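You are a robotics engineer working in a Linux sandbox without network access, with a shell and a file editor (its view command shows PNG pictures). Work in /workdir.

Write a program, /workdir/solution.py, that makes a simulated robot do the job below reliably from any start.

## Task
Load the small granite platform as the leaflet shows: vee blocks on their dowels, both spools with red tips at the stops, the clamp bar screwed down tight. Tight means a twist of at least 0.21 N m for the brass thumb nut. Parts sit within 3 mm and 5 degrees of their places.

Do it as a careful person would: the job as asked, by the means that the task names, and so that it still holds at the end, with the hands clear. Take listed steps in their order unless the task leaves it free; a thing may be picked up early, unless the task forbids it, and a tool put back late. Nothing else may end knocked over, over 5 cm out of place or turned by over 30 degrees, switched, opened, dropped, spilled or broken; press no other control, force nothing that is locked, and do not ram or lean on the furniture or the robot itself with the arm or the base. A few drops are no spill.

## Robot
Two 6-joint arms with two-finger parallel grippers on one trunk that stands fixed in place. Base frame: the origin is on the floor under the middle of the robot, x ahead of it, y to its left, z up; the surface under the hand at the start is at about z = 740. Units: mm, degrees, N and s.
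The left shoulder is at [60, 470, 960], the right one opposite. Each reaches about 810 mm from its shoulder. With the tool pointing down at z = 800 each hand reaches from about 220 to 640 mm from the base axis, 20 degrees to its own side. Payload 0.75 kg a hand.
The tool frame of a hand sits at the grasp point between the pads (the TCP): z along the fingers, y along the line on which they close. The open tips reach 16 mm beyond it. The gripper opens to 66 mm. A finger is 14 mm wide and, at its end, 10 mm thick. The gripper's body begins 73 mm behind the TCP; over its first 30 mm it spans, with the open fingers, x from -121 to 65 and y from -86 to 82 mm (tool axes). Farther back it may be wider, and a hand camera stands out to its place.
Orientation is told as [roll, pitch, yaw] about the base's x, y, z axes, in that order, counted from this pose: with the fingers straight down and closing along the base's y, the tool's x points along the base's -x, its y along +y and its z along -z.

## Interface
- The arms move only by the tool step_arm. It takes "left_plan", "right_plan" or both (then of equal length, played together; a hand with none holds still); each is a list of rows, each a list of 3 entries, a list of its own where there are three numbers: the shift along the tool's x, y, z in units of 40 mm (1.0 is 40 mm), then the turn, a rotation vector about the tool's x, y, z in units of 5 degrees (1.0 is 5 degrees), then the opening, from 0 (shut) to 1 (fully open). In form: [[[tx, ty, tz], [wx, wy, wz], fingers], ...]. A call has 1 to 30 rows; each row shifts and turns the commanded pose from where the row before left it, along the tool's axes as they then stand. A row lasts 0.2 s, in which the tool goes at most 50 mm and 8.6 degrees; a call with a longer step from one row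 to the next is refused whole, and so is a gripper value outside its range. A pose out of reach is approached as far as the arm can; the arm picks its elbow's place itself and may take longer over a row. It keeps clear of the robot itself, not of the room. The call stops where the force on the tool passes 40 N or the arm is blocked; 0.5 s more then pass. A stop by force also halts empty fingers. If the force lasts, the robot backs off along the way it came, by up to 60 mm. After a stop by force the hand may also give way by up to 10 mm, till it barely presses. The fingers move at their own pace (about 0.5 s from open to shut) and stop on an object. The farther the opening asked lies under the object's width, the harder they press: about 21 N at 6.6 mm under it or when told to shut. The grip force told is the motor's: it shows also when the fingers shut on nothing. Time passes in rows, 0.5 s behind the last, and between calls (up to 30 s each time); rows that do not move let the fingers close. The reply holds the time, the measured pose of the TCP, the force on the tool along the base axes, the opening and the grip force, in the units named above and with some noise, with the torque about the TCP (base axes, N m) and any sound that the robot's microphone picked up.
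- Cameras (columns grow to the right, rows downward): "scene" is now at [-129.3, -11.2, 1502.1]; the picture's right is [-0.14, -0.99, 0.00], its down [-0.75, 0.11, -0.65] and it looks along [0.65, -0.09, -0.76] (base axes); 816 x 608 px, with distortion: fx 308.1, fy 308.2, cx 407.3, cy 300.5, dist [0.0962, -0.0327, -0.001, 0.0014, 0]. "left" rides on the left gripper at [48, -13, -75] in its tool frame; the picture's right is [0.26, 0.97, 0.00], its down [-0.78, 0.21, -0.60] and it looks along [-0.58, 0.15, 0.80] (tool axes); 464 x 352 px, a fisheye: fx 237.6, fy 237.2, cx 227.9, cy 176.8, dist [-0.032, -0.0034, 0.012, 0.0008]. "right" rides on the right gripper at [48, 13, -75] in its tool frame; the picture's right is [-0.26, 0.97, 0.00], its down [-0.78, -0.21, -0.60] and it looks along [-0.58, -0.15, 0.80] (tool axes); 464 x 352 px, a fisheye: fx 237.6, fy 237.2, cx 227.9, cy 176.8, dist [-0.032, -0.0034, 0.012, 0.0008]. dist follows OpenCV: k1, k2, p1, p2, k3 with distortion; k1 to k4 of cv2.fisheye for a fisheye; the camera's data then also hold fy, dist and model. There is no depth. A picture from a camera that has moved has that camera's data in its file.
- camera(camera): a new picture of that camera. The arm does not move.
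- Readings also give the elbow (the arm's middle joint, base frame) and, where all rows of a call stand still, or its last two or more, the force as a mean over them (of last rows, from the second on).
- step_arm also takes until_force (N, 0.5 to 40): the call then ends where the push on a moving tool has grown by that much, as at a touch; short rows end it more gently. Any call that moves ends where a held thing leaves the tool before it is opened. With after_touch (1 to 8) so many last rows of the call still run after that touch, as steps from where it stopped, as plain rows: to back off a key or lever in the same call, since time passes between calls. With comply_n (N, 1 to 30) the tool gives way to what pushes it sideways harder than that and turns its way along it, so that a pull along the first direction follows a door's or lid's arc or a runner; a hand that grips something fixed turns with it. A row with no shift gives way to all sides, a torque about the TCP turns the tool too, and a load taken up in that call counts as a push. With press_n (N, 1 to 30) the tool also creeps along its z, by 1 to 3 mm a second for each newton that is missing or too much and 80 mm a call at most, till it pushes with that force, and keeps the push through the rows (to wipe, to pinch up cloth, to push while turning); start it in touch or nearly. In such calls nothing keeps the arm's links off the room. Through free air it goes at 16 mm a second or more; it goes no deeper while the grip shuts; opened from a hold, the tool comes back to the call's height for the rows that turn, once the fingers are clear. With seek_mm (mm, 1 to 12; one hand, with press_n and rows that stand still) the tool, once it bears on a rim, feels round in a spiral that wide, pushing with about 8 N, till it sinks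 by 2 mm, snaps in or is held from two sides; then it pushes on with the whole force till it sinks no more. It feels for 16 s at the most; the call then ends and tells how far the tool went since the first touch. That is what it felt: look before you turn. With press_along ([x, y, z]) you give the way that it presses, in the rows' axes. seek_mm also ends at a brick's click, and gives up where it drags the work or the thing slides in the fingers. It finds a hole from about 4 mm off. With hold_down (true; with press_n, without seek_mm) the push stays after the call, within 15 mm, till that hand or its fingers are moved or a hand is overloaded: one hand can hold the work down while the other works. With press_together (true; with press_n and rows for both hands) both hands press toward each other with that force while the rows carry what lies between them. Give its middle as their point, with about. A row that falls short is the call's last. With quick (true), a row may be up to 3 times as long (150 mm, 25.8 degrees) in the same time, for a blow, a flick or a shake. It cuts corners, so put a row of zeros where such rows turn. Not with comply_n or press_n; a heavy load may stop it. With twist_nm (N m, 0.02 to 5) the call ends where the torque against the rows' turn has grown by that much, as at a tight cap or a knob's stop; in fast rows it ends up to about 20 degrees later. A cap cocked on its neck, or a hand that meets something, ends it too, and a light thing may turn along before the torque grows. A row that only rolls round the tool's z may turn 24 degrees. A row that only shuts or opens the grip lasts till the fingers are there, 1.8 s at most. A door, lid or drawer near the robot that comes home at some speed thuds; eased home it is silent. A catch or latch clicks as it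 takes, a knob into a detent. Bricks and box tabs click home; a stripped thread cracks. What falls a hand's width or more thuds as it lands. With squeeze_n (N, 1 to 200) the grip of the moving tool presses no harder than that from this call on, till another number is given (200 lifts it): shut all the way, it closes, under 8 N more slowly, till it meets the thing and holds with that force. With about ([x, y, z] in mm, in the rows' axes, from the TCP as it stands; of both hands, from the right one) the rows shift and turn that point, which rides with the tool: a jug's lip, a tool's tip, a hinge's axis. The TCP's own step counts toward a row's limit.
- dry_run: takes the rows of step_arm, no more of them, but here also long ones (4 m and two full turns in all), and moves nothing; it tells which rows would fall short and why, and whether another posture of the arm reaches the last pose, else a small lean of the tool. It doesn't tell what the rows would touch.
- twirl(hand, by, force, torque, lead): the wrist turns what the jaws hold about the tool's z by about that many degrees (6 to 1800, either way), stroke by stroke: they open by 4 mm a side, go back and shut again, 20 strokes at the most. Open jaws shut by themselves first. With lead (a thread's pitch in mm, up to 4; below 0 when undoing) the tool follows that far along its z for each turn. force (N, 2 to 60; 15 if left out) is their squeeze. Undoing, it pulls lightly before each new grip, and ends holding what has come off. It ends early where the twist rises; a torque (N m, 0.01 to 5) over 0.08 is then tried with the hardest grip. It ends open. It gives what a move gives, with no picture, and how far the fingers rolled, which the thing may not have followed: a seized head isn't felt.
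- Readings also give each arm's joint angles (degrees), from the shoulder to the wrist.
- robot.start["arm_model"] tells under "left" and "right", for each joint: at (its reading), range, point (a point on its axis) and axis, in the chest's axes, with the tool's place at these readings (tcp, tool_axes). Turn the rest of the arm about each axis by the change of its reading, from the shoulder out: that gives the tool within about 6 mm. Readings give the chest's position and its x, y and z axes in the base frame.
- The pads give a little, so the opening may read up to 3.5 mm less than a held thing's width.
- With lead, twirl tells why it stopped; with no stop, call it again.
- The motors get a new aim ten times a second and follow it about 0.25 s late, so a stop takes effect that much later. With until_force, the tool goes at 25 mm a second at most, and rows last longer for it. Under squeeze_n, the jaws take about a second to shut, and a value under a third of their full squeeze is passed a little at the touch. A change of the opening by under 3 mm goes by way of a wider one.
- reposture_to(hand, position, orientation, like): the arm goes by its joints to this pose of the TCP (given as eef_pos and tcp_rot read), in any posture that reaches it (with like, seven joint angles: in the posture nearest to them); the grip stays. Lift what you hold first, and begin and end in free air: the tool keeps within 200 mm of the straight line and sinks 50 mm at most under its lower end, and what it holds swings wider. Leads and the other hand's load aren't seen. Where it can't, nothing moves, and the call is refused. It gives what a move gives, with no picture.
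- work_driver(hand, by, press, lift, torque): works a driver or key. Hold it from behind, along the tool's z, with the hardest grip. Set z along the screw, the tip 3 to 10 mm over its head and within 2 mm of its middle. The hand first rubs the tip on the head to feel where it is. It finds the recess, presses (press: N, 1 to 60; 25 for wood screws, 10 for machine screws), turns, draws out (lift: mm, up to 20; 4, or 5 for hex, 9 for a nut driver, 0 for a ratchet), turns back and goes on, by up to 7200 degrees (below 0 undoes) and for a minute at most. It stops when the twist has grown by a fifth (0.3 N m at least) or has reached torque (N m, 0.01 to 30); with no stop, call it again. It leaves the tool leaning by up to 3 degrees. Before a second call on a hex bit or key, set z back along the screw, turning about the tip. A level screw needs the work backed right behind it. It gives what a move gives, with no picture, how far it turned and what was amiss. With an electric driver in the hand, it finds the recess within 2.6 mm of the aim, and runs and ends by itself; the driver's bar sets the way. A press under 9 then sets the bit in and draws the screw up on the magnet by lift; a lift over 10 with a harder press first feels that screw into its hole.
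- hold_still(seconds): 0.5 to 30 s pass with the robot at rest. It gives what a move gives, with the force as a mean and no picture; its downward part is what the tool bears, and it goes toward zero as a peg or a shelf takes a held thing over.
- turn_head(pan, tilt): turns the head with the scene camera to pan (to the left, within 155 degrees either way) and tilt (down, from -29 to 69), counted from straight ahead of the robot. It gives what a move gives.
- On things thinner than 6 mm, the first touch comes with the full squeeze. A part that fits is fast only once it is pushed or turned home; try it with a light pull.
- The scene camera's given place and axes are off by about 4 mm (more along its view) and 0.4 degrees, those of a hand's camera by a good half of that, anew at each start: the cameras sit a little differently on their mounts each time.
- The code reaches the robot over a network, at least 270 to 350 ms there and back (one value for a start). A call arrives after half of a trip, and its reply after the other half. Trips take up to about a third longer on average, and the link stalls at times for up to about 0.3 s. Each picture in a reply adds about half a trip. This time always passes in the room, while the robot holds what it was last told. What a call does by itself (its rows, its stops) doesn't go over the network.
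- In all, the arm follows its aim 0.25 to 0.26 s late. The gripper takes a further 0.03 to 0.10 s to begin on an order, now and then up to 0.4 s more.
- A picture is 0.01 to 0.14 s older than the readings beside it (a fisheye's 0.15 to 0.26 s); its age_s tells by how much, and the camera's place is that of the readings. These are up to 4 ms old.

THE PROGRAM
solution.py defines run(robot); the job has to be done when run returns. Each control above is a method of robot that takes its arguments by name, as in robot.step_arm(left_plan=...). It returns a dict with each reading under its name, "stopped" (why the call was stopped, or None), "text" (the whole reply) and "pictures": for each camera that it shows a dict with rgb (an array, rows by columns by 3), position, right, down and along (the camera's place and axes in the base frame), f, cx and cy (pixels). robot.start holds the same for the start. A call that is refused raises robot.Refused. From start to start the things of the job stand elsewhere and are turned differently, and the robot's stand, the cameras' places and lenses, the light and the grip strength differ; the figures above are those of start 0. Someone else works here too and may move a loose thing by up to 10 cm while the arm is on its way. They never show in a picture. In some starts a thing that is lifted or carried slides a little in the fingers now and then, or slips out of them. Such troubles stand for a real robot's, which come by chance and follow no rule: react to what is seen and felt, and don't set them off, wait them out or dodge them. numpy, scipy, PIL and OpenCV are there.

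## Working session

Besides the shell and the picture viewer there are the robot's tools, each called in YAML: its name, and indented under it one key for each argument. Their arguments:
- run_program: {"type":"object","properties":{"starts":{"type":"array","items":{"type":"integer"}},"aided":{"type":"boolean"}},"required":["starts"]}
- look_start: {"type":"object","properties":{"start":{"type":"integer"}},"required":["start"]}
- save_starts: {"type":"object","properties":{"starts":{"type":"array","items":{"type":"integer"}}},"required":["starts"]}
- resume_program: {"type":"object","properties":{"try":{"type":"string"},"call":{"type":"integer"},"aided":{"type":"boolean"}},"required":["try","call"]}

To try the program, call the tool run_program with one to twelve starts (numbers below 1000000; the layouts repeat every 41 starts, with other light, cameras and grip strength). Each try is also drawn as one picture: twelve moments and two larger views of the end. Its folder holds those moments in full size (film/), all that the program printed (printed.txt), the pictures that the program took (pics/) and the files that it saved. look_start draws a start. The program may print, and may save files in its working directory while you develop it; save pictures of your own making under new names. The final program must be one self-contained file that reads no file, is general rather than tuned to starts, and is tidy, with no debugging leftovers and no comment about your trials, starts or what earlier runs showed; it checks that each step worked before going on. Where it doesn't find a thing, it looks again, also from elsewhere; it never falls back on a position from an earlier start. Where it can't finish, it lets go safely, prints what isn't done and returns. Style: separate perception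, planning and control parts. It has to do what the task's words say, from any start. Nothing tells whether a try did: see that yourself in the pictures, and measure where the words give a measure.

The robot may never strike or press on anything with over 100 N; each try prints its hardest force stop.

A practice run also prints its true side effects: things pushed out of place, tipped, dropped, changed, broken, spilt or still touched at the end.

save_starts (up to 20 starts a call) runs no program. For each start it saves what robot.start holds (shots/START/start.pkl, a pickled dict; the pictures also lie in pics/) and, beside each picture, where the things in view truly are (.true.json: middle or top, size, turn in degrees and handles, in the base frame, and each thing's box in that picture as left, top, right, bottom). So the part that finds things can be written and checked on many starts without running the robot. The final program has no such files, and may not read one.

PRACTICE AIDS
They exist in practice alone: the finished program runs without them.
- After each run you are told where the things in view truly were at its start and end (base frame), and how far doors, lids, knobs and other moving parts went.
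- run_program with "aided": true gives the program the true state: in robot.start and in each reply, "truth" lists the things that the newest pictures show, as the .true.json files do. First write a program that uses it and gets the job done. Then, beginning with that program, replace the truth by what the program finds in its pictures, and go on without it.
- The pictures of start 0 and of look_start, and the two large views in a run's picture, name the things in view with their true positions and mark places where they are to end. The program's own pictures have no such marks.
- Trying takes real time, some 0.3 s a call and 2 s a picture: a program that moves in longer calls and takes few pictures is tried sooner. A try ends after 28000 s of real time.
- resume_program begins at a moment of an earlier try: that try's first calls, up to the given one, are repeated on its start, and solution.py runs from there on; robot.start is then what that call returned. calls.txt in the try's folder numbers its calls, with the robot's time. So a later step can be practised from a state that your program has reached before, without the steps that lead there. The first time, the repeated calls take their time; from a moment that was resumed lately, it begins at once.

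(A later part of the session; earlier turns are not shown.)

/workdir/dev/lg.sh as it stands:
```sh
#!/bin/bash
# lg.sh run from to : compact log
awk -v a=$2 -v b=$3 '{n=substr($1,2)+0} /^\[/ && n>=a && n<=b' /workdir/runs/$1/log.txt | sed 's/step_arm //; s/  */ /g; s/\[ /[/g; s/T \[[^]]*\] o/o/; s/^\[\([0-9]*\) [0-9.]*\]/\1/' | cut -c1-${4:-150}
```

```bash
cd /workdir; dev/lg.sh 029_start62 161 502 120 | grep -v "stock\|\. right\|\. left\|held\|line up\|lower\|pick" | grep -v "TRUE.*\(spool\|nut\|bar\|element\|leaflet\)" | awk '/TRUE/{ if ($0 ~ /82[3-9]\]|8[3-9][0-9]\]/ && $0 !~ /823\]/ && n++%3==0) print; next} {print}' | cut -c1-110 | head -120
```

```text
161 seat near left vee block 0.91 109 120 [-0.7 0.1 -0.2] [-0.3 1.2 0.6] [0.1 0.1 0.4] True
161 filled near left vee block
161 CHECKPOINT step
163 found vee block 0.83 97 [342.2 217.1 755. ] [343. 216.8 753.4] [0. -0. 1. 738.4]
163 leg vee block left 2 320 near right vee block 2.0
171 gripped 17.6 of 18.0 30.8
176 TRUE {name: blue vee block, centre: [458, -78, 855], yaw: 90, tilt: 2}
181 TRUE {name: blue vee block, centre: [459, -78, 842], yaw: 92, tilt: 1}
186 TRUE {name: blue vee block, centre: [457, -77, 844], yaw: 92, tilt: 1}
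190 seen [-0.7 -1. 12.7] [0.4 0.1 0.1] [11. -13.2 -3.1]
191 TRUE {name: blue vee block, centre: [456, -78, 836], yaw: 91, tilt: 2}
192 seen [-0.9 -0.6 12.5] [1.2 -0.1 -0.3] [7.1 -10.4 -3. ]
194 seen [-0.9 -1.1 12.4] [1.1 0. -0.3] [12.1 -13.2 -0.9]
196 TRUE {name: blue vee block, centre: [459, -77, 845], yaw: 92, tilt: 2}
202 TRUE {name: blue vee block, centre: [458, -78, 837], yaw: 92, tilt: 1}
204 seen [-0.6 -1.5 12.2] [-0.1 -0.1 -0.9] [11.2 -11.6 0.7]
206 seen [-0.6 -1. 12.4] [-0.1 -0.8 -0.6] [13. -15.9 -0.9]
207 TRUE {name: blue vee block, centre: [456, -77, 836], yaw: 92, tilt: 1}
208 seen [-0.7 -0.1 13.2] [0.2 -0.2 0.6] [9.8 -10.8 -1.1]
212 TRUE {name: blue vee block, centre: [460, -77, 837], yaw: 92, tilt: 1}
214 seen [0.7 -0.8 13.9] [-0.4 0.1 -0.3] [8.7 -10.2 -0.2]
216 seen [1.1 -0.9 14. ] [0.1 0.4 0.2] [11.7 -11.5 -1.4]
217 TRUE {name: blue vee block, centre: [460, -78, 837], yaw: 92, tilt: 2}
218 seen [1. -0.5 14.1] [0. -0.2 0.1] [8.6 -8.7 0. ]
222 TRUE {name: blue vee block, centre: [456, -78, 842], yaw: 92, tilt: 1}
226 TRUE {name: blue vee block, centre: [457, -76, 837], yaw: 92, tilt: 1}
228 seen [0.1 -0.2 13.7] [0.2 0.1 0.2] [9.8 -14.6 -2.7]
230 seen [-0.2 -0.8 13.3] [0.2 0.2 -0.1] [10. -11. -1.6]
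232 TRUE {name: blue vee block, centre: [455, -78, 837], yaw: 91, tilt: 1}
232 seen [-0.3 -0.5 13.7] [0.4 -0. 0.1] [7.4 -9.3 -2.1]
236 TRUE {name: blue vee block, centre: [459, -75, 838], yaw: 92, tilt: 2}
238 seen [-0.1 0.5 14.2] [0.1 0.2 0.3] [-2. 1.6 -2.5]
240 TRUE {name: blue vee block, centre: [457, -75, 837], yaw: 92, tilt: 2}
240 seen [0.6 -0.2 14.1] [0. -0.3 0.3] [11.9 -12.9 0. ]
242 seen [-0.9 -2. 12.8] [0. -0. -0.3] [12. -13.8 -1.6]
244 TRUE {name: blue vee block, centre: [458, -77, 846], yaw: 92, tilt: 1}
249 TRUE {name: blue vee block, centre: [456, -79, 836], yaw: 92, tilt: 2}
250 seen [-0.8 -0.1 13. ] [0.7 0.2 0. ] [-0.6 -0.2 -4. ]
252 seen [1.1 -1.9 14.2] [0.6 0.1 0.1] [9.9 -10.5 -2.5]
254 seen [-0.5 0.2 11.9] [0.5 -0.4 -0.8] [8.3 -9.3 1.1]
255 TRUE {name: blue vee block, centre: [457, -79, 843], yaw: 92, tilt: 2}
260 TRUE {name: blue vee block, centre: [459, -78, 837], yaw: 92, tilt: 2}
262 seen [0.6 -1.2 14. ] [0.1 -0.1 0.3] [10.5 -11.7 -2.5]
264 seen [1.4 -1. 14. ] [-0.2 -0.2 -0.3] [11.2 -12.9 -0.3]
265 TRUE {name: blue vee block, centre: [456, -78, 836], yaw: 92, tilt: 2}
266 seen [-0.8 -0.5 12.9] [0.1 -0.5 -0. ] [12.2 -14.1 -0.6]
267 SETBACK the vee block does not go on
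270 risen 28.227845799826127 None
283 survey [('vee block', [493.0, 204.0, 755.0], 1), ('spool', [293.0, -97.0, 803.0], 1), ('spool', [286.0, -2
283 CHECKPOINT step
285 seat far left vee block 0.94 50 53 [1.2 0.4 -0.8] [0.5 -0.7 -0.2] [0.9 0.6 1. ] True
285 seat far right vee block 1.0 100 100 [0.2 -0.3 0.2] [-0.2 -0.4 -0.2] [0.5 0.1 0.6] True
285 seat near left vee block 1.0 57 57 [0.4 0.6 -0.6] [0.4 -1. -0.3] [0.4 0.6 1. ] True
285 CHECKPOINT step
288 found vee block 0.77 81 [493.2 201.4 755. ] [493.3 201.4 754. ] [-0. 0. 1. 739.]
288 leg vee block left 2 320 near right vee block 2.1
295 gripped 18.0 of 18.0 31.2
300 TRUE {name: blue vee block, centre: [458, -78, 857], yaw: 90, tilt: 1}
304 TRUE {name: blue vee block, centre: [458, -78, 841], yaw: 91, tilt: 1}
308 TRUE {name: blue vee block, centre: [459, -78, 845], yaw: 91, tilt: 1}
312 TRUE {name: blue vee block, centre: [457, -78, 836], yaw: 91, tilt: 1}
314 seen [-0.3 -1.2 12. ] [0.3 -0.9 -0.3] [16.2 -19.1 -3.3]
316 seen [-1.7 -0.7 13.2] [0.4 0.2 0.2] [11.5 -12.1 -0.1]
317 TRUE {name: blue vee block, centre: [458, -76, 838], yaw: 91, tilt: 1}
318 seen [0.5 0.5 14.2] [0.4 0.2 0.1] [1.6 -2.5 -0.4]
321 TRUE {name: blue vee block, centre: [456, -76, 842], yaw: 91, tilt: 1}
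324 seen [-0.2 -1.1 11.8] [0.5 -0.2 -0.4] [12.9 -16.2 -2. ]
326 seen [-1.4 0. 14.1] [0.1 0.3 -0.2] [9.1 -8.7 -1.4]
328 seen [-0.6 -1. 12.5] [0.2 -0.2 -0. ] [12. -14.1 -1.1]
329 TRUE {name: blue vee block, centre: [458, -77, 844], yaw: 91, tilt: 1}
334 TRUE {name: blue vee block, centre: [460, -77, 842], yaw: 91, tilt: 1}
338 TRUE {name: blue vee block, centre: [460, -77, 846], yaw: 92, tilt: 1}
342 seen [0.1 0.5 14.2] [0.6 0.2 0. ] [11.5 -11.3 -0.4]
344 seen [0.2 0.1 14.1] [0. 0. 0.1] [11.5 -12.2 0.2]
345 TRUE {name: blue vee block, centre: [460, -77, 837], yaw: 92, tilt: 1}
346 seen [1. 0.1 14.1] [0.2 0. 0.4] [11.6 -12.6 0. ]
348 TRUE {name: blue vee block, centre: [456, -76, 841], yaw: 91, tilt: 1}
352 TRUE {name: blue vee block, centre: [457, -79, 847], yaw: 91, tilt: 1}
355 TRUE {name: blue vee block, centre: [457, -75, 839], yaw: 91, tilt: 1}
358 TRUE {name: blue vee block, centre: [454, -78, 837], yaw: 91, tilt: 1}
360 seen [-3.1 -2.8 14.2] [0.2 0.4 0.1] [10.3 -11.3 -0.1]
362 TRUE {name: blue vee block, centre: [458, -76, 843], yaw: 92, tilt: 1}
365 TRUE {name: blue vee block, centre: [456, -78, 837], yaw: 91, tilt: 1}
366 seen [-1.1 -2.3 13.4] [-0.2 -0. -0. ] [10.3 -12.5 -0.7]
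368 seen [-1.5 -1.9 13.5] [0.1 -0.2 -0.2] [12.8 -14.3 -1.9]
370 seen [-0.9 -1.4 13.7] [-0. 0.3 0.3] [13.1 -16. -2. ]
372 TRUE {name: blue vee block, centre: [458, -78, 848], yaw: 91, tilt: 1}
378 TRUE {name: blue vee block, centre: [459, -79, 837], yaw: 92, tilt: 1}
380 seen [-0.4 0.2 11.8] [0.8 0.1 -0.4] [10.8 -11.1 -0.6]
382 seen [-0.5 0.3 12.2] [1.2 0. -0. ] [7.9 -7.8 0.1]
384 seen [-0.3 0.3 11.9] [0.9 -0.3 -0.3] [10.7 -11.2 0.2]
385 TRUE {name: blue vee block, centre: [459, -79, 844], yaw: 91, tilt: 1}
389 TRUE {name: blue vee block, centre: [459, -77, 848], yaw: 91, tilt: 1}
393 TRUE {name: blue vee block, centre: [457, -76, 838], yaw: 92, tilt: 1}
397 TRUE {name: blue vee block, centre: [458, -77, 837], yaw: 92, tilt: 1}
398 seen [1. -0.4 14.1] [0.4 0.4 0.3] [12.3 -12.3 -0.3]
400 seen [-0.6 -0.5 12. ] [1.1 0.1 -0.4] [15. -17.1 -1.9]
402 seen [-0.4 -0.8 12. ] [0.8 -0.2 -0.2] [12.9 -15.5 -1.5]
403 SETBACK the vee block does not go on
404 TRUE {name: blue vee block, centre: [458, -77, 844], yaw: 91, tilt: 2}
406 risen 27.337883802344663 None
419 survey [('vee block', [493.0, 203.0, 755.0], 1), ('spool', [292.0, -97.0, 803.0], 1), ('spool', [288.0, -2
419 CHECKPOINT step
421 seat far left vee block 0.96 51 53 [1.2 0.5 -0.8] [0.7 -0.6 0. ] [0.8 0.5 0.9] True
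421 seat far right vee block 1.0 100 100 [0.2 -0.3 0.3] [-0.1 -0.7 -0.2] [0.5 0.1 0.5] True
421 seat near left vee block 1.0 53 53 [0.3 0.7 -0.7] [0.4 -0.6 -0.1] [0.4 0.6 1. ] True
421 CHECKPOINT step
424 found vee block 0.86 108 [492.7 198.4 755. ] [492.8 199.4 754.3] [-0. -0. 1. 739.3]
424 leg vee block left 4 35 near right vee block 2.4
432 gripped 17.5 of 18.0 30.7
437 survey [('vee block', [456.0, 201.0, 755.0], 1), ('spool', [293.0, -97.0, 803.0], 1), ('spool', [286.0, -2
437 CHECKPOINT step
439 seat far left vee block 1.0 54 54 [1.7 0.8 -1.3] [0.5 -1. -0.5] [0.8 0.5 0.8] True
439 seat far right vee block 1.0 98 98 [0.3 -0.2 0.1] [0.2 -0.4 0. ] [0.5 0.1 0.5] True
439 seat near left vee block 1.0 53 53 [0.3 0.7 -0.7] [0.2 -0.4 -0.3] [0.4 0.6 1. ] True
439 CHECKPOINT step
442 found vee block 0.89 97 [458.6 198.4 755. ] [458. 199.3 753.7] [0. -0. 1. 738.7]
442 leg vee block left 3 320 near right vee block 2.4
445 SETBACK the vee block is not where it was
447 survey [('vee block', [505.0, 158.0, 755.0], 1), ('spool', [293.0, -97.0, 803.0], 1), ('spool', [288.0, -2
```

```bash
cd /workdir; for s in 71 51; do n=$(grep "does not get to its place" runs/029_start$s/log.txt | head -1 | sed 's/^\[\([0-9]*\).*/\1/'); dev/lg.sh 029_start$s $((n-14)) $((n+1)) 120 | grep -v "stock\|TRUE"; done; for s in 42 69; do n=$(grep "not caught" runs/029_start$s/log.txt | head -1 | sed 's/^\[\([0-9]*\).*/\1/'); dev/lg.sh 029_start$s $((n-8)) $((n+3)) 120 | grep -v "stock" | grep -v "TRUE.*\(spool\|vee\|bar\|element\|leaflet\)"; done
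```

```text
545 . right 27 [491.2 -128.4 929.8] F [-10.9 -7.9 -1.1] o 40.2 0.0 
546 . right 1 [491.6 -127. 929.1] F [-11.7 -8.3 -2.6] o 40.2 0.1 
548 . right 3 [493.1 -130.1 908.1] F [11.9 9.8 0.3] o 40.2 0.1 
549 nut 0.73 90 [-0.7 -0.1 -0.8] expected -0.1
550 . right 3 [492.2 -129.9 889.1] F [-3.4 -3. 1.1] o 40.2 0.0 
551 . right 30 [489.6 -131.3 885.9] F [-3.4 -1.5 1.1] o 28.6 33.1 stopped in row 3 (right hand): the torque grew by the 
552 . right 1 [489.7 -131.4 885.8] F [5.7 5.4 5.6] o 28.5 33.1 
553 . right 1 [491.4 -129.9 885.5] F [3.8 4.6 -0.7] o 40.3 0.1 
554 . right 1 [495.8 -128.7 894.9] F [0.4 1.2 -3.2] o 40.3 0.1 
554 STROKE True 78.0 74.0
554 stroke 0 stopped 0 1.25
555 nut 0.77 108 [-0.7 -0.2 -0.5] expected -0.8
556 . right 13 [497.5 -123.2 904.7] F [-7.3 -6.6 -0.7] o 40.3 0.0 
557 . right 1 [497.7 -123. 902.6] F [2.5 1.2 3.1] o 40.3 0.0 
558 . right 3 [497.6 -123.4 900.2] F [6.8 4.3 15.8] o 40.2 0.1 
559 . right 2 [497. -123.9 900.3] F [3.9 2.2 14.7] o 38.8 0.1 
559 SETBACK the right hand does not get to its place
560 . right 1 [492.8 -126.6 882.9] F [-2. -1.1 2.2] o 39.8 0.1 
525 . left 10 [542.5 197.2 937.6] F [5.8 -3.5 -1.3] o 39.9 0.0 
526 . left 1 [542.4 197.3 938. ] F [5.2 -2.5 -1.5] o 39.9 0.0 
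528 . left 4 [543.3 198.9 909.1] F [14.6 -8. 0.4] o 39.9 0.2 
529 nut 0.77 101 [0. 0.5 0.4] expected 0.2
530 . left 3 [543.5 199.2 891.4] F [2.8 -2.3 3.4] o 39.9 0.1 
531 . left 30 [542.4 198.5 890. ] F [-1.8 1.2 -0.1] o 28.4 33.0 stopped in row 4 (left hand): the torque grew by the amo
532 . left 1 [542.3 198.5 890.1] F [-10.4 5.3 -8.2] o 28.1 33.3 
533 . left 1 [543. 198.1 891.1] F [1.4 0.2 -0.1] o 40.2 0.0 
534 . left 2 [545.2 197.4 894.9] F [0.6 -0.6 0.5] o 40.2 0.0 
534 STROKE True -69.0 -70.0
534 stroke 0 stopped 0.4 1.25
535 nut 0.73 107 [-0.4 0.5 0. ] expected 0.4
536 . left 13 [550. 197.3 903.2] F [-4.5 2.4 0.3] o 40.2 0.1 
537 . left 2 [552.4 196.1 903.9] F [1.9 -2. 1.9] o 40.2 0.1 
538 . left 3 [551.5 196.3 901.2] F [4.6 -3.1 13. ] o 39.4 0.1 
539 . left 2 [550.6 196.7 901.2] F [7. -5.5 18.3] o 39.3 0.1 
539 SETBACK the left hand does not get to its place
540 . left 1 [546.2 200.5 881.8] F [-8.4 4.2 -1.8] o 40.2 0.2 
381 held 28.7 moved [-1.1 0.2 0.6] [0. 1.2 -0.5] F [-3.2 -6.5 4.3]
381 seen [4.4 0.4 6.9] [-3.5 3. -0. ] [-3.2 -6.5 4.3]
382 . right 17 [589.7 29.4 893.6] F [-6.8 -9.5 5.7] o 28.4 20.1 
383 held 28.4 SLID moved [-0.5 1.3 -0.1] [-1.3 -0.5 2.8] F [-6.8 -9.5 5.7]
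383 seen [2.7 1.7 7.3] [-0.7 4. -0.1] [-6.8 -9.5 5.7]
384 . right 17 [587.9 28.3 892.7] F [-7.4 -10.5 5.8] o 28.7 19.0 
385 held 28.7 moved [-1.4 -0. 1.7] [0. -2.1 0.2] F [-7.4 -10.5 5.8]
385 seen [3. 1.9 7.4] [0.5 2.3 -0.4] [-7.4 -10.5 5.8]
386 . right 17 [586.1 27.2 891.9] F [-6.8 -8.5 7.8] o 28.7 19.4 
387 held 28.7 moved [-1.1 0. 0. ] [0.1 0.1 -1.1] F [-6.8 -8.5 7.8]
387 seen [2.1 1.3 7.7] [-0.3 1.6 0.1] [-6.8 -8.5 7.8]
388 . right 3 [581.9 31.9 893.8] F [-14.4 -16.1 7.3] o 25.9 18.9 
388 TRUE {name: brass thumb nut, centre: [595, 48, 883], yaw: -74, tilt: 0}
389 held 25.9 moved [5.4 0.5 -3.6] [-0.1 2.2 0.3] F [-14.4 -16.1 7.3]
389 seen [-6. -1.1 9. ] [-1. 4.2 -12.1] [-14.4 -16.1 7.3]
389 SETBACK the nut has not caught on its stud
390 . right 1 [581.8 31.8 894.5] F [-2. 1.5 8.7] o 25.4 18.5 
391 . right 10 [581.1 32.8 904.9] F [5. 6.9 1. ] o 0.1 14.4 stopped in row 5 (right hand): the held thing left the tool;
391 TRUE {name: brass thumb nut, centre: [595, 48, 883], yaw: -83, tilt: 0}
392 . right 1 [580.4 33.1 903.8] F [2.6 4.3 -1.4] o 0.1 14.1 
397 . right 4 [587.5 48.6 904.5] F [-1.6 -0.8 1.4] o 28.4 19.8 
397 TRUE {name: brass thumb nut, centre: [598, 51, 891], yaw: -152, tilt: 3}
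398 . right 17 [584.5 46.4 896.6] F [-15.4 -15.7 3.7] o 28.4 20.1 
398 TRUE {name: brass thumb nut, centre: [595, 48, 883], yaw: -151, tilt: 0}
399 held 28.4 moved [-0. 0.1 0.1] [-0. 0.6 0.7] F [-15.4 -15.7 3.7]
399 seen [-2.8 -1.8 8.8] [-0.8 1.9 -0.3] [-15.4 -15.7 3.7]
400 . right 17 [586.5 48. 895.9] F [-16.5 -16.2 5. ] o 28.4 19.7 
400 TRUE {name: brass thumb nut, centre: [595, 48, 883], yaw: -150, tilt: 0}
401 held 28.4 moved [-1.2 -0.2 3.7] [-0. 1.8 -0.4] F [-16.5 -16.2 5. ]
401 seen [2. 2.6 6.6] [-1.9 2.8 -0.1] [-16.5 -16.2 5. ]
402 . right 17 [586. 47.8 896.1] F [-6. -5.5 1.5] o 28.4 20.0 
403 held 28.4 moved [0.2 0.1 -0.7] [0. 0.1 -0.5] F [-6. -5.5 1.5]
403 seen [1.5 2.2 6.7] [-1.8 2. 0.1] [-6. -5.5 1.5]
404 . right 4 [583.7 51.2 896.5] F [-5.9 -8.8 2.9] o 28.4 20.0 
404 TRUE {name: brass thumb nut, centre: [595, 48, 883], yaw: -168, tilt: 0}
405 held 28.4 SLID moved [-0.3 -0.3 1. ] [-0.3 1. 0.2] F [-5.9 -8.8 2.9]
405 seen [2.7 1.8 6.9] [-1.8 3.7 -17.6] [-5.9 -8.8 2.9]
405 SETBACK the nut has not caught on its stud
406 . right 1 [584.1 51.6 896.1] F [-2.9 0.8 6.6] o 28.4 20.3 
407 . right 10 [582.6 49.8 898.7] F [12.6 13.1 -18.4] o 28.4 19.9 
408 risen 2.719949893360763 None
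```

```bash
cd /workdir && ls && wc -l src/*.py && cat dev/build.sh && cat dev/ed.py
```

```text
__pycache__
dev
pics
runs
shots
solution.py
src
src_ctx5
src_ctx6
src_ctx7
src_ctx8
start0
   466 src/a_geometry.py
   600 src/b_vision.py
   465 src/c_planning.py
   219 src/d_control.py
   404 src/e_skills.py
   330 src/f_job.py
  2484 total
#!/bin/bash
# build.sh [extra files...]: concatenates src/*.py, extras and the watchdog into solution.py
cd /workdir; cat src/*.py "$@" dev/guard.py > solution.py; python3 -m py_compile solution.py && echo built $(wc -l < solution.py) lines
def sub(f,a,b):
    f='/workdir/src/'+f;s=open(f).read();assert a in s,(f,a);open(f,'w').write(s.replace(a,b))
def cut(f,a,b,new):
    """replace from marker a up to (not including) marker b (None: the end)"""
    f='/workdir/src/'+f;s=open(f).read();i=s.index(a);j=len(s) if b is None else s.index(b,i+1);open(f,'w').write(s[:i]+new+s[j:])
G,V,P,C,S,J='a_geometry.py','b_vision.py','c_planning.py','d_control.py','e_skills.py','f_job.py'
```

```bash
cd /workdir && cat src/e_skills.py
```

```text
def get_ready(hand):
    """Park an empty hand and find how its camera sits on it."""
    first = Picture(hand.link.robot.start['pictures'][hand.side])
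    told = inv(first.pose) @ hand.start_pose
    hand.free_move(hand.parking, 34)
    mounts = [find_mount(picture, picture.pose @ told, hand.opening) for picture in (first, hand.link.picture(hand.side))]
    mounts = [mount for mount in mounts if mount is not None] or [told]
    hand.calibration = Calibration(hand.model, told, np.mean(mounts, axis=0))


def look_at(hand, point, distance, heading=None, tilt=0.0):
    """Take a picture of a point; None if there is no place to see it from."""
    tool = plan_view(hand, Obstacles.of(hand.room), point, distance, heading, tilt)
    if tool is None:
        return None
    hand.fingers = FULL_OPENING
    hand.travel(hand.joints(tool))
    return hand.look()


def calibrate(hand):
    middle = hand.room.platform[:3, 3]
    outward = np.arctan2(*(middle - hand.model.shoulder)[1::-1])
    for distance, swing, tilt in ((270, -35, 30), (260, 40, 40), (230, 0, 10)):
        sight = look_at(hand, middle, distance, outward + rad(swing), rad(tilt))
        found = sight is not None and sight.locate_hand()
        note('calibrate', hand.side, found, deg(hand.calibration.errors[:6]), hand.calibration.errors[6:12])
    if not hand.calibration.views:
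        raise Setback(f'the {hand.side} hand does not see the platform')


def width_fits(hand, width):
    return width - 5.5 < hand.opening < width + 3


def pick(hand, leg):
    """Grip a part and lift it."""
    part, kind, width = leg.part, leg.part.kind, leg.part.kind.widths[leg.grip]
    twin = inv(part.pose) @ leg.pose_at(leg.start)
    grip = twin @ kind.grips[leg.grip]
    hand.travel(hand.joints(backed_off(part.pose @ grip, 45)))
    hand.set_fingers(width + 2 * leg.start.gap)
    lean = 6 if part.awkward else 1
    for distance, spread in ((20, [4, 4, 2.5 + lean / 2, lean, lean, 4]), (0, [2, 2, 2, 0.7 * lean, 0.7 * lean, 2])):
        fit = hand.look().measure(part, spread)
        moved = offset(fit.pose, part.pose)
        note('pick', kind.name, distance, 'share', round(fit.share, 2), fit.count, moved[:3], deg(moved[3:]), fit.doubt[:3])
        if fit.share < kind.least_share or fit.count < 20:
            raise Setback(f'the {kind.name} is not where it was')
        part.pose = fit.pose
        hand.settle(backed_off(part.pose @ grip, distance), 2.0 if distance else 1.3)
    hand.held = inv(hand.tool) @ part.pose @ twin
    hand.held = shift(0, -carry(hand.held @ kind.grips[leg.grip], PAD)[1], 0) @ hand.held
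    hand.gripped = hand.held
    hand.close_on(width)
    note('gripped', hand.opening, 'of', width, hand.reading('grasp_force'))
    if not width_fits(hand, width):
        raise Setback(f'the grip on the {kind.name} is not as planned')
    hand.part = part
    hand.room.loose.remove(part)
    hand.free_move(hand.joints(shift(0, 0, leg.start.rise) @ hand.tool), 6)
    check_hold(hand)
    hand.gripped = hand.held
    if part.on_platform and Part(kind, hand.tool @ hand.held).bottom < part.bottom + 8:
        raise Setback(f'the {kind.name} does not come free')


def check_hold(hand):
    """See how the part sits in the fingers; gives the picture."""
    sight = hand.look()
    held, slid = sight.measure_held(hand.part.kind, hand.gripped) if hand.opening > 8 else (None, True)
    if held is None:
        raise Setback(f'the {hand.part.kind.name} is not in the fingers')
    moved = untwist(shift(-PAD) @ held @ inv(hand.held) @ shift(PAD))
    note('  held', hand.opening, 'SLID' * slid, 'moved', moved[:3], deg(moved[3:]), 'F', hand.reading('ft_force'))
    hand.held, hand.gripped = held, held if slid else hand.gripped
    return sight


def locate_held(hand, lasting):
    """The held part's pose in the room, measured against the platform."""
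    sight = check_hold(hand)
    if not sight.locate_hand(lasting):
        note('  platform not seen')
    return sight.tool @ hand.held


def withdraw(hand, tools):
    """Pass through poses that lead away from things or, where the arm cannot take them, just go up."""
    q, left = hand.calibration.joints(np.array(tools))
    if ((left > 3) & (hand.model.leeway(q) > rad(-1))).all():
        return hand.play(list(q))
    return hand.follow(raised(hand.calibration, hand.q, hand.tool[2, 3] + 40), 8)


def draw_back(hand):
    """Move the fingers back and up."""
    withdraw(hand, [backed_off(hand.tool, distance) for distance in (2, 5, 10, 18, 30, 45)])


def let_go(hand, gap):
    """Open the fingers, draw back, and put the part on the list of loose ones."""
    part = hand.part
    part.pose, part.seen_closely, hand.part = hand.tool @ hand.held, True, None
    hand.room.loose.append(part)
    hand.relax()
    hand.set_fingers(hand.opening + 1 + 2 * gap)
    draw_back(hand)
    return part


def lay_down(hand, pose, seen=True):
    """Set the held part down on a level face; with `seen` false it is not known how it sits in the fingers."""
    hand.travel(hand.joints(shift(0, 0, 22) @ pose @ inv(hand.held)))
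    if seen:
        sight = check_hold(hand)
        if Part(hand.part.kind, pose).on_platform:
            sight.locate_hand()
        hand.settle(shift(0, 0, 8) @ pose @ inv(hand.held), 2.5)
    tool = pose @ inv(hand.held)
    hand.take_stock()
    for z in np.arange(2 if seen else 17, -14, -3):
        hand.glide([shift(0, 0, z + 1.5) @ tool, shift(0, 0, z) @ tool])
        note('  lower', z, round(hand.tool[2, 3] - tool[2, 3], 1), hand.reading('ft_force'))
        if hand.tool[2, 3] - tool[2, 3] > z + 3.5:
            break
    return let_go(hand, 6.5)


def drag(hand, part, tool, move):
    """Draw a part along with the shut fingertips on its top."""
    grip = inv(part.pose) @ tool
    hand.travel(hand.joints(backed_off(tool, 45)))
    fit = hand.look().measure(part, [4, 4, 3, 3, 3, 4])
    if fit.share > part.kind.least_share:
        tool = shift(carry(fit.pose @ grip, TIP) - carry(tool, TIP)) @ tool
    hand.set_fingers(0)
    hand.settle(backed_off(tool, 10), 2.0)
    hand.take_stock()
    way = [shift(0, 0, z) @ tool for z in (4, 1, -1, -2, -2)]
    way += between(way[-1], shift(move) @ way[-1], int(norm(move) / 3))
    stopped = hand.glide(way, pushes=[DOWN * min(k, 4) for k in range(len(way))])
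    part.pose = shift(move) @ part.pose
    hand.relax()
    draw_back(hand)
    if stopped:
        raise Setback(f'the {hand.side} hand met something: {stopped}')


def come_free(hand):
    """After a setback: draw back from whatever the hand is at, and lay down what it holds.

    A part that is wedged on a pin is let go where it is.
    """
    if hand.part is not None and hand.opening > 8:
        tool, before = hand.tool, Part(hand.part.kind, hand.tool @ hand.held)
        hand.relax()
        stopped = withdraw(hand, [shift(0, 0, z) @ tool for z in range(3, 31, 3)])
    if hand.opening < 8:
        hand.part = None
    if hand.part is None:
        if Obstacles.of(hand.room).clearance(hand.tool, *hand.skin()) < 15:
            hand.relax()
            hand.set_fingers(max(hand.fingers, hand.opening + 8))
            draw_back(hand)
        return
    held = hand.look().measure_held(hand.part.kind, hand.gripped)[0]
    if held is not None:
        hand.held = hand.gripped = held
    risen = Part(before.kind, hand.tool @ hand.held).bottom - before.bottom
    note('  risen', risen, stopped)
    at_pins = before.on_platform and is_borne(hand.room, before) and before.bottom < PLATE_Z + STUD_TOP
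    if at_pins and (stopped or risen < 8):
        hand.follow(hand.joints(tool), 6)
        let_go(hand, 3.5)
    else:
        lay_down(hand, plan_lay_down(hand), held is not None)


def line_up(hand, aim, tolerance, reach):
    """Bring the held part to a pose in free air, by sight; its points up to `reach` from its middle count."""
    for _ in range(5):
        hand.nudge(aim @ inv(hand.held), hand.held[:3, 3])
        off = offset(locate_held(hand, True), aim)
        note('  line up', off[:3], deg(off[3:]))
        if norm(off[:2]) + 0.5 * reach * abs(off[5]) < tolerance and abs(off[2]) + reach * norm(off[3:5]) < 3.5:
            break


def seen_off(hand, pose):
    """How far the held part is from a pose, by sight, while it may be touching something."""
    local = hand.calibration.local
    off = offset(locate_held(hand, False), pose)
    hand.calibration.local = local
    note('  seen', off[:3], deg(off[3:]), hand.reading('ft_force'))
    return off


DOWN = -UP
NUDGES = [(0, 0)] * 2 + [(1.5, 0), (-1.5, 0), (0, 1.5), (0, -1.5), (0, 0)]


def wiggle(hand, tool, radius, force):
    """Two turns round a pose and back to it, pushing down lightly."""
    shares = np.r_[np.linspace(0.4, 1, 5), np.ones(10), 0.5, 0]
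    hand.glide([shift(level(k * np.pi / 4) * radius * share) @ tool for k, share in enumerate(shares)], keenness=25,
               pushes=[DOWN * force * min(1, (k + 1) / 3) for k in range(len(shares))])


def thread_on(hand, pose, rise, reach):
    """Work the held part's holes, `reach` from its middle, over pins that end `rise` above its seat.

    Gives the tool's pose at the seat. A part that has one hole on its pin would wedge if it were simply lifted:
    it is levelled first.
    """
    force, plunge = (2.0, 4.0) if reach > 50 else (4.0, 2.0)
    for x, y in NUDGES:
        aim = shift(x, y, 0) @ pose
        check_room(hand, pose)
        line_up(hand, shift(0, 0, rise + 6) @ aim, 1.3, reach)
        hand.take_stock()
        tool, height = aim @ inv(hand.held), rise - 1.5
        hand.glide([shift(0, 0, rise + z) @ tool for z in (4, 2, 0.5, -1)])
        low = high = rise
        for attempt, radius in enumerate((1.3, 2.0, 2.6, 1.6, 2.2, 3.0, 1.6, 3.0)):
            caught, askew = high < rise - 2.2, high - low > 11
            wiggle(hand, shift(0, 0, height) @ tool, 1.0 if caught or askew else radius, 0 if askew else force)
            off = seen_off(hand, aim)
            pitch = off[3:] @ pose[:3, 1]
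            low, high = off[2] + np.array([-1, 1]) * abs(reach * pitch)
            if reach == 0 and norm(off[3:5]) > rad(8):
                break
            if high < rise - 3.5 and norm(off[:2]) < 3:
                return tool
            if low > rise - 6 and high > rise - 2.2 and (attempt > 1 or norm(off[:2]) > 3.5):
                break
            if high - low > 11:
                tool = turned_about(tool, twist(np.r_[0, 0, 0, -0.8 * pitch * pose[:3, 1]]), pose[:3, 3])
                height = min(height + 0.25 * (high - low), rise + 4)
            else:
                height -= plunge if high < rise - 2.2 else np.clip(low - rise + 2, 0, 2)
            tool = shift(*(-0.5 * off[:2]), 0) @ turned_about(tool, turn(2, -0.5 * off[5] * (reach > 0)), pose[:3, 3])
        else:
            break
        hand.glide([shift(0, 0, z) @ tool for z in np.linspace(min(off[2], rise) + 2, rise + 8, 4)])
    raise Setback(f'the {hand.part.kind.name} does not go on')


def check_room(hand, pose):
    """Make sure that the hand has room when the part, as it now sits in the fingers, is at a pose."""
    if Obstacles.of(hand.room).gaps(pose @ inv(hand.held), hand_skin(hand.side, hand.opening + 4)[0]).min() < 0:
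        raise Setback(f'the {hand.part.kind.name} has slid too far in the fingers')


def bring_over(hand, pose, height):
    """Carry the held part to a height above a pose on the platform."""
    hand.travel(hand.joints(shift(0, 0, height) @ pose @ inv(hand.held)))
    locate_held(hand, True)
    check_room(hand, pose)


def seat_on_pins(hand, seat, pose):
    """Set a vee block on its dowels or the bar on its studs."""
    bring_over(hand, pose, seat.rise + 18)
    tool = thread_on(hand, pose, seat.rise, 22 if seat.kind is VEE else STUD_Y)
    for height in np.arange(seat.rise - 12, 0, -10):
        wiggle(hand, shift(0, 0, height) @ tool, 0.6, 3)
    hand.glide([shift(0, 0, z) @ tool for z in (1, 0, 0)], pushes=[DOWN * force for force in (3, 2, 1)])
    return let_go(hand, 3.5)


def seat_spool(hand, seat, pose):
    """Lay a spool in its vee blocks and slide it up to the stop."""
    ahead, across = hand.room.platform[:3, :2].T
    short = shift(-4 * ahead) @ pose
    bring_over(hand, short, seat.rise + 15)
    line_up(hand, shift(0, 0, 7) @ short, 1.8, 50)
    hand.take_stock()
    tool = pose @ inv(hand.held)
    hand.glide([shift(-4 * ahead) @ shift(0, 0, z) @ tool for z in (5, 3, 1.5, 0.5, 0)])
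    tool = shift(-0.7 * (seen_off(hand, pose)[:3] @ across) * across) @ tool
    for force in (2, 4, 7):
        hand.glide([shift(x * ahead) @ tool for x in (-2, -1, 0, 1, 1)],
                   pushes=[(ahead * force + DOWN * 0.5) * share for share in (0, 0.3, 0.6, 1, 1)])
        if seen_off(hand, pose)[:3] @ ahead > -0.7:
            break
    return let_go(hand, 3.5)


def start_nut(hand, seat, pose):
    """Set a nut on its stud and give it a first turn before letting go."""
    bring_over(hand, pose, seat.rise + 18)
    tool = shift(0, 0, THREAD_START) @ thread_on(hand, pose, seat.rise, 0)
    tools = plan_first_turn(hand, tool, pose[:3, 3])
    hand.glide(tools, pushes=[DOWN * 3] * len(tools))
    off = seen_off(hand, pose)
    if off[2] > THREAD_START + 2.5 or norm(off[:2]) > 2.2:
        raise Setback('the nut has not caught on its stud')
    return let_go(hand, 4.5)


def nut_height(hand, nut, seat):
    """How far a nut on its stud is above the bar, by sight."""
    sight = hand.look()
    sight.locate_hand(False)
    height = nut.pose[2, 3] - seat[2, 3]
    fit = sight.measure(nut, [0.7, 0.7, 2.5, 0.3, 0.3, 0.3], [shift(0, 0, height + dz) @ seat for dz in (0, -3, 3)])
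    off = offset(fit.pose, seat)
    note('  nut', round(fit.share, 2), fit.count, off[:3], 'expected', round(height, 1))
    if fit.share < 0.4 or norm(off[:2]) > 3:
        raise Setback('the nut is not on its stud')
    nut.pose = shift(0, 0, off[2]) @ seat
    return off[2]


TIGHT = 0.21    # N m


def stroke(hand, tools, skip, push):
    """Grip the nut, sweep, let go and sweep back; tells whether the nut held the hand up with a twist of `TIGHT`."""
    hand.settle(tools[0], 2.2)
    hand.take_stock()
    goals = [hand.joints(tool) for tool in tools]
    order = list(range(skip, len(goals) - 1, skip)) + [len(goals) - 1]
    rows = hand.finger_rows(0) + [row for k in order for row in hand.rows_to(goals[k], push=DOWN * push, stride=2.5)]
    rows += hand.finger_rows(NUT_OPENING)
    rows += [row for k in list(range(len(goals) - 4, 0, -3)) + [0] for row in hand.rows_to(goals[k], stride=2.8)]
    if not hand.send(rows, quick=True, twist_nm=TIGHT):
        return False
    gripping = width_fits(hand, 30)
    hand.fingers = 0.0 if gripping else NUT_OPENING
    open_round_nut(hand)
    sweep_to(hand, tools, 0)
    return gripping


def open_round_nut(hand):
    hand.relax()
    hand.set_fingers(NUT_OPENING)


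def sweep_to(hand, tools, goal):
    """Go along a sweep, with open fingers, to the pose with the number `goal`."""
    here = int(np.argmax([np.trace(tool[:3, :3].T @ hand.tool[:3, :3]) for tool in tools]))
    hand.glide([tools[k] for k in np.linspace(here, goal, abs(goal - here) + 1).round().astype(int)])


def wring(hand, nut, tools):
    """Tighten a nut that is down on the bar with short hard strokes; gives the twists that were read, greatest first."""
    span = min(6, len(tools) - 1)
    first = (len(tools) - 1 - span) // 2
    deep = plan_deep_grip(hand, nut, tools[first:first + span + 1])
    sweep_to(hand, tools, first)
    twists = []
    for share in (0, 0.5, 1, 0.25, 0.75, 0, 0.5, 0.25):
        start, *ends = [turned_about(deep, turn(2, -STROKE_STEP * steps), nut.pose[:3, 3])
                        for steps in share * (span - 4) + np.array([0, 2, 4])]
        hand.follow(hand.joints(shift(0, 0, 2) @ start), 20)
        hand.settle(start, 2.0)
        hand.take_stock()
        rows = hand.finger_rows(0) + [row for end in ends for row in hand.rows_to(hand.joints(end), stride=3)]
        hand.send(rows, quick=True)
        twists.append(hand.reading('ft_torque')[2] * width_fits(hand, 30))
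        note('  wring', round(deep[2, 3] - tools[first][2, 3], 1), share, round(twists[-1], 2), hand.opening, 'tilt', round(deg(np.arccos(-deep[2, 2]))))
        open_round_nut(hand)
        hand.glide([shift(0, 0, 3) @ hand.tool])
    sweep_to(hand, tools, 0)
    return sorted(twists, reverse=True)


def gets_tight(hand, nut, tools):
    """Wring a nut; it is tight if it has borne far more than `TIGHT` several times, or then holds up a stroke."""
    twists = wring(hand, nut, tools)
    return twists[2] > 1.7 * TIGHT or twists[0] > TIGHT and stroke(hand, tools, 1, 0)


def screw_down(hand, nut, sweep, firmly):
    """Turn a nut down its stud, stroke by stroke, until it is on the bar; with `firmly`, until it is tight."""
    seat = shift(nut.pose[0, 3], nut.pose[1, 3], PLATE_Z + BAR_TOP)
    feed = PITCH * STROKE_STEP / (2 * np.pi) * np.arange(len(sweep))
    hand.travel(hand.joints(backed_off(nut.pose @ sweep[0], 45)))
    hand.set_fingers(NUT_OPENING)
    hand.look().locate_hand()
    hand.settle(backed_off(nut.pose @ sweep[0], 18), 2.5)
    stops, spare = 0, 1.5 * PITCH       # how far a nut may yet go once it looks as if it were down
    for count in range(int(18 / feed[-1])):
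        if count % 3 == 0:
            nut_height(hand, nut, seat)
        height = max(nut.pose[2, 3] - seat[2, 3], 0)
        tools = [shift(0, 0, max(height - down, 0)) @ seat @ grip for down, grip in zip(feed, sweep)]
        spare -= feed[-1] * (height < 0.6)
        if not stroke(hand, tools, 1 if height < 1.5 else 2, 2.0 * (count < 2 and not firmly)) and spare > 0:
            nut.pose = shift(0, 0, max(height - feed[-1], 0)) @ seat
            continue
        note('stroke', count, 'stopped', round(height, 1), round(spare, 2))
        if nut_height(hand, nut, seat) < 2 and (not firmly or gets_tight(hand, nut, tools)):
            draw_back(hand)
            return
        stops, spare = stops + 1, 0.5 * PITCH
        if stops > 2:
            break
    raise Setback('the nut does not get tight')
```

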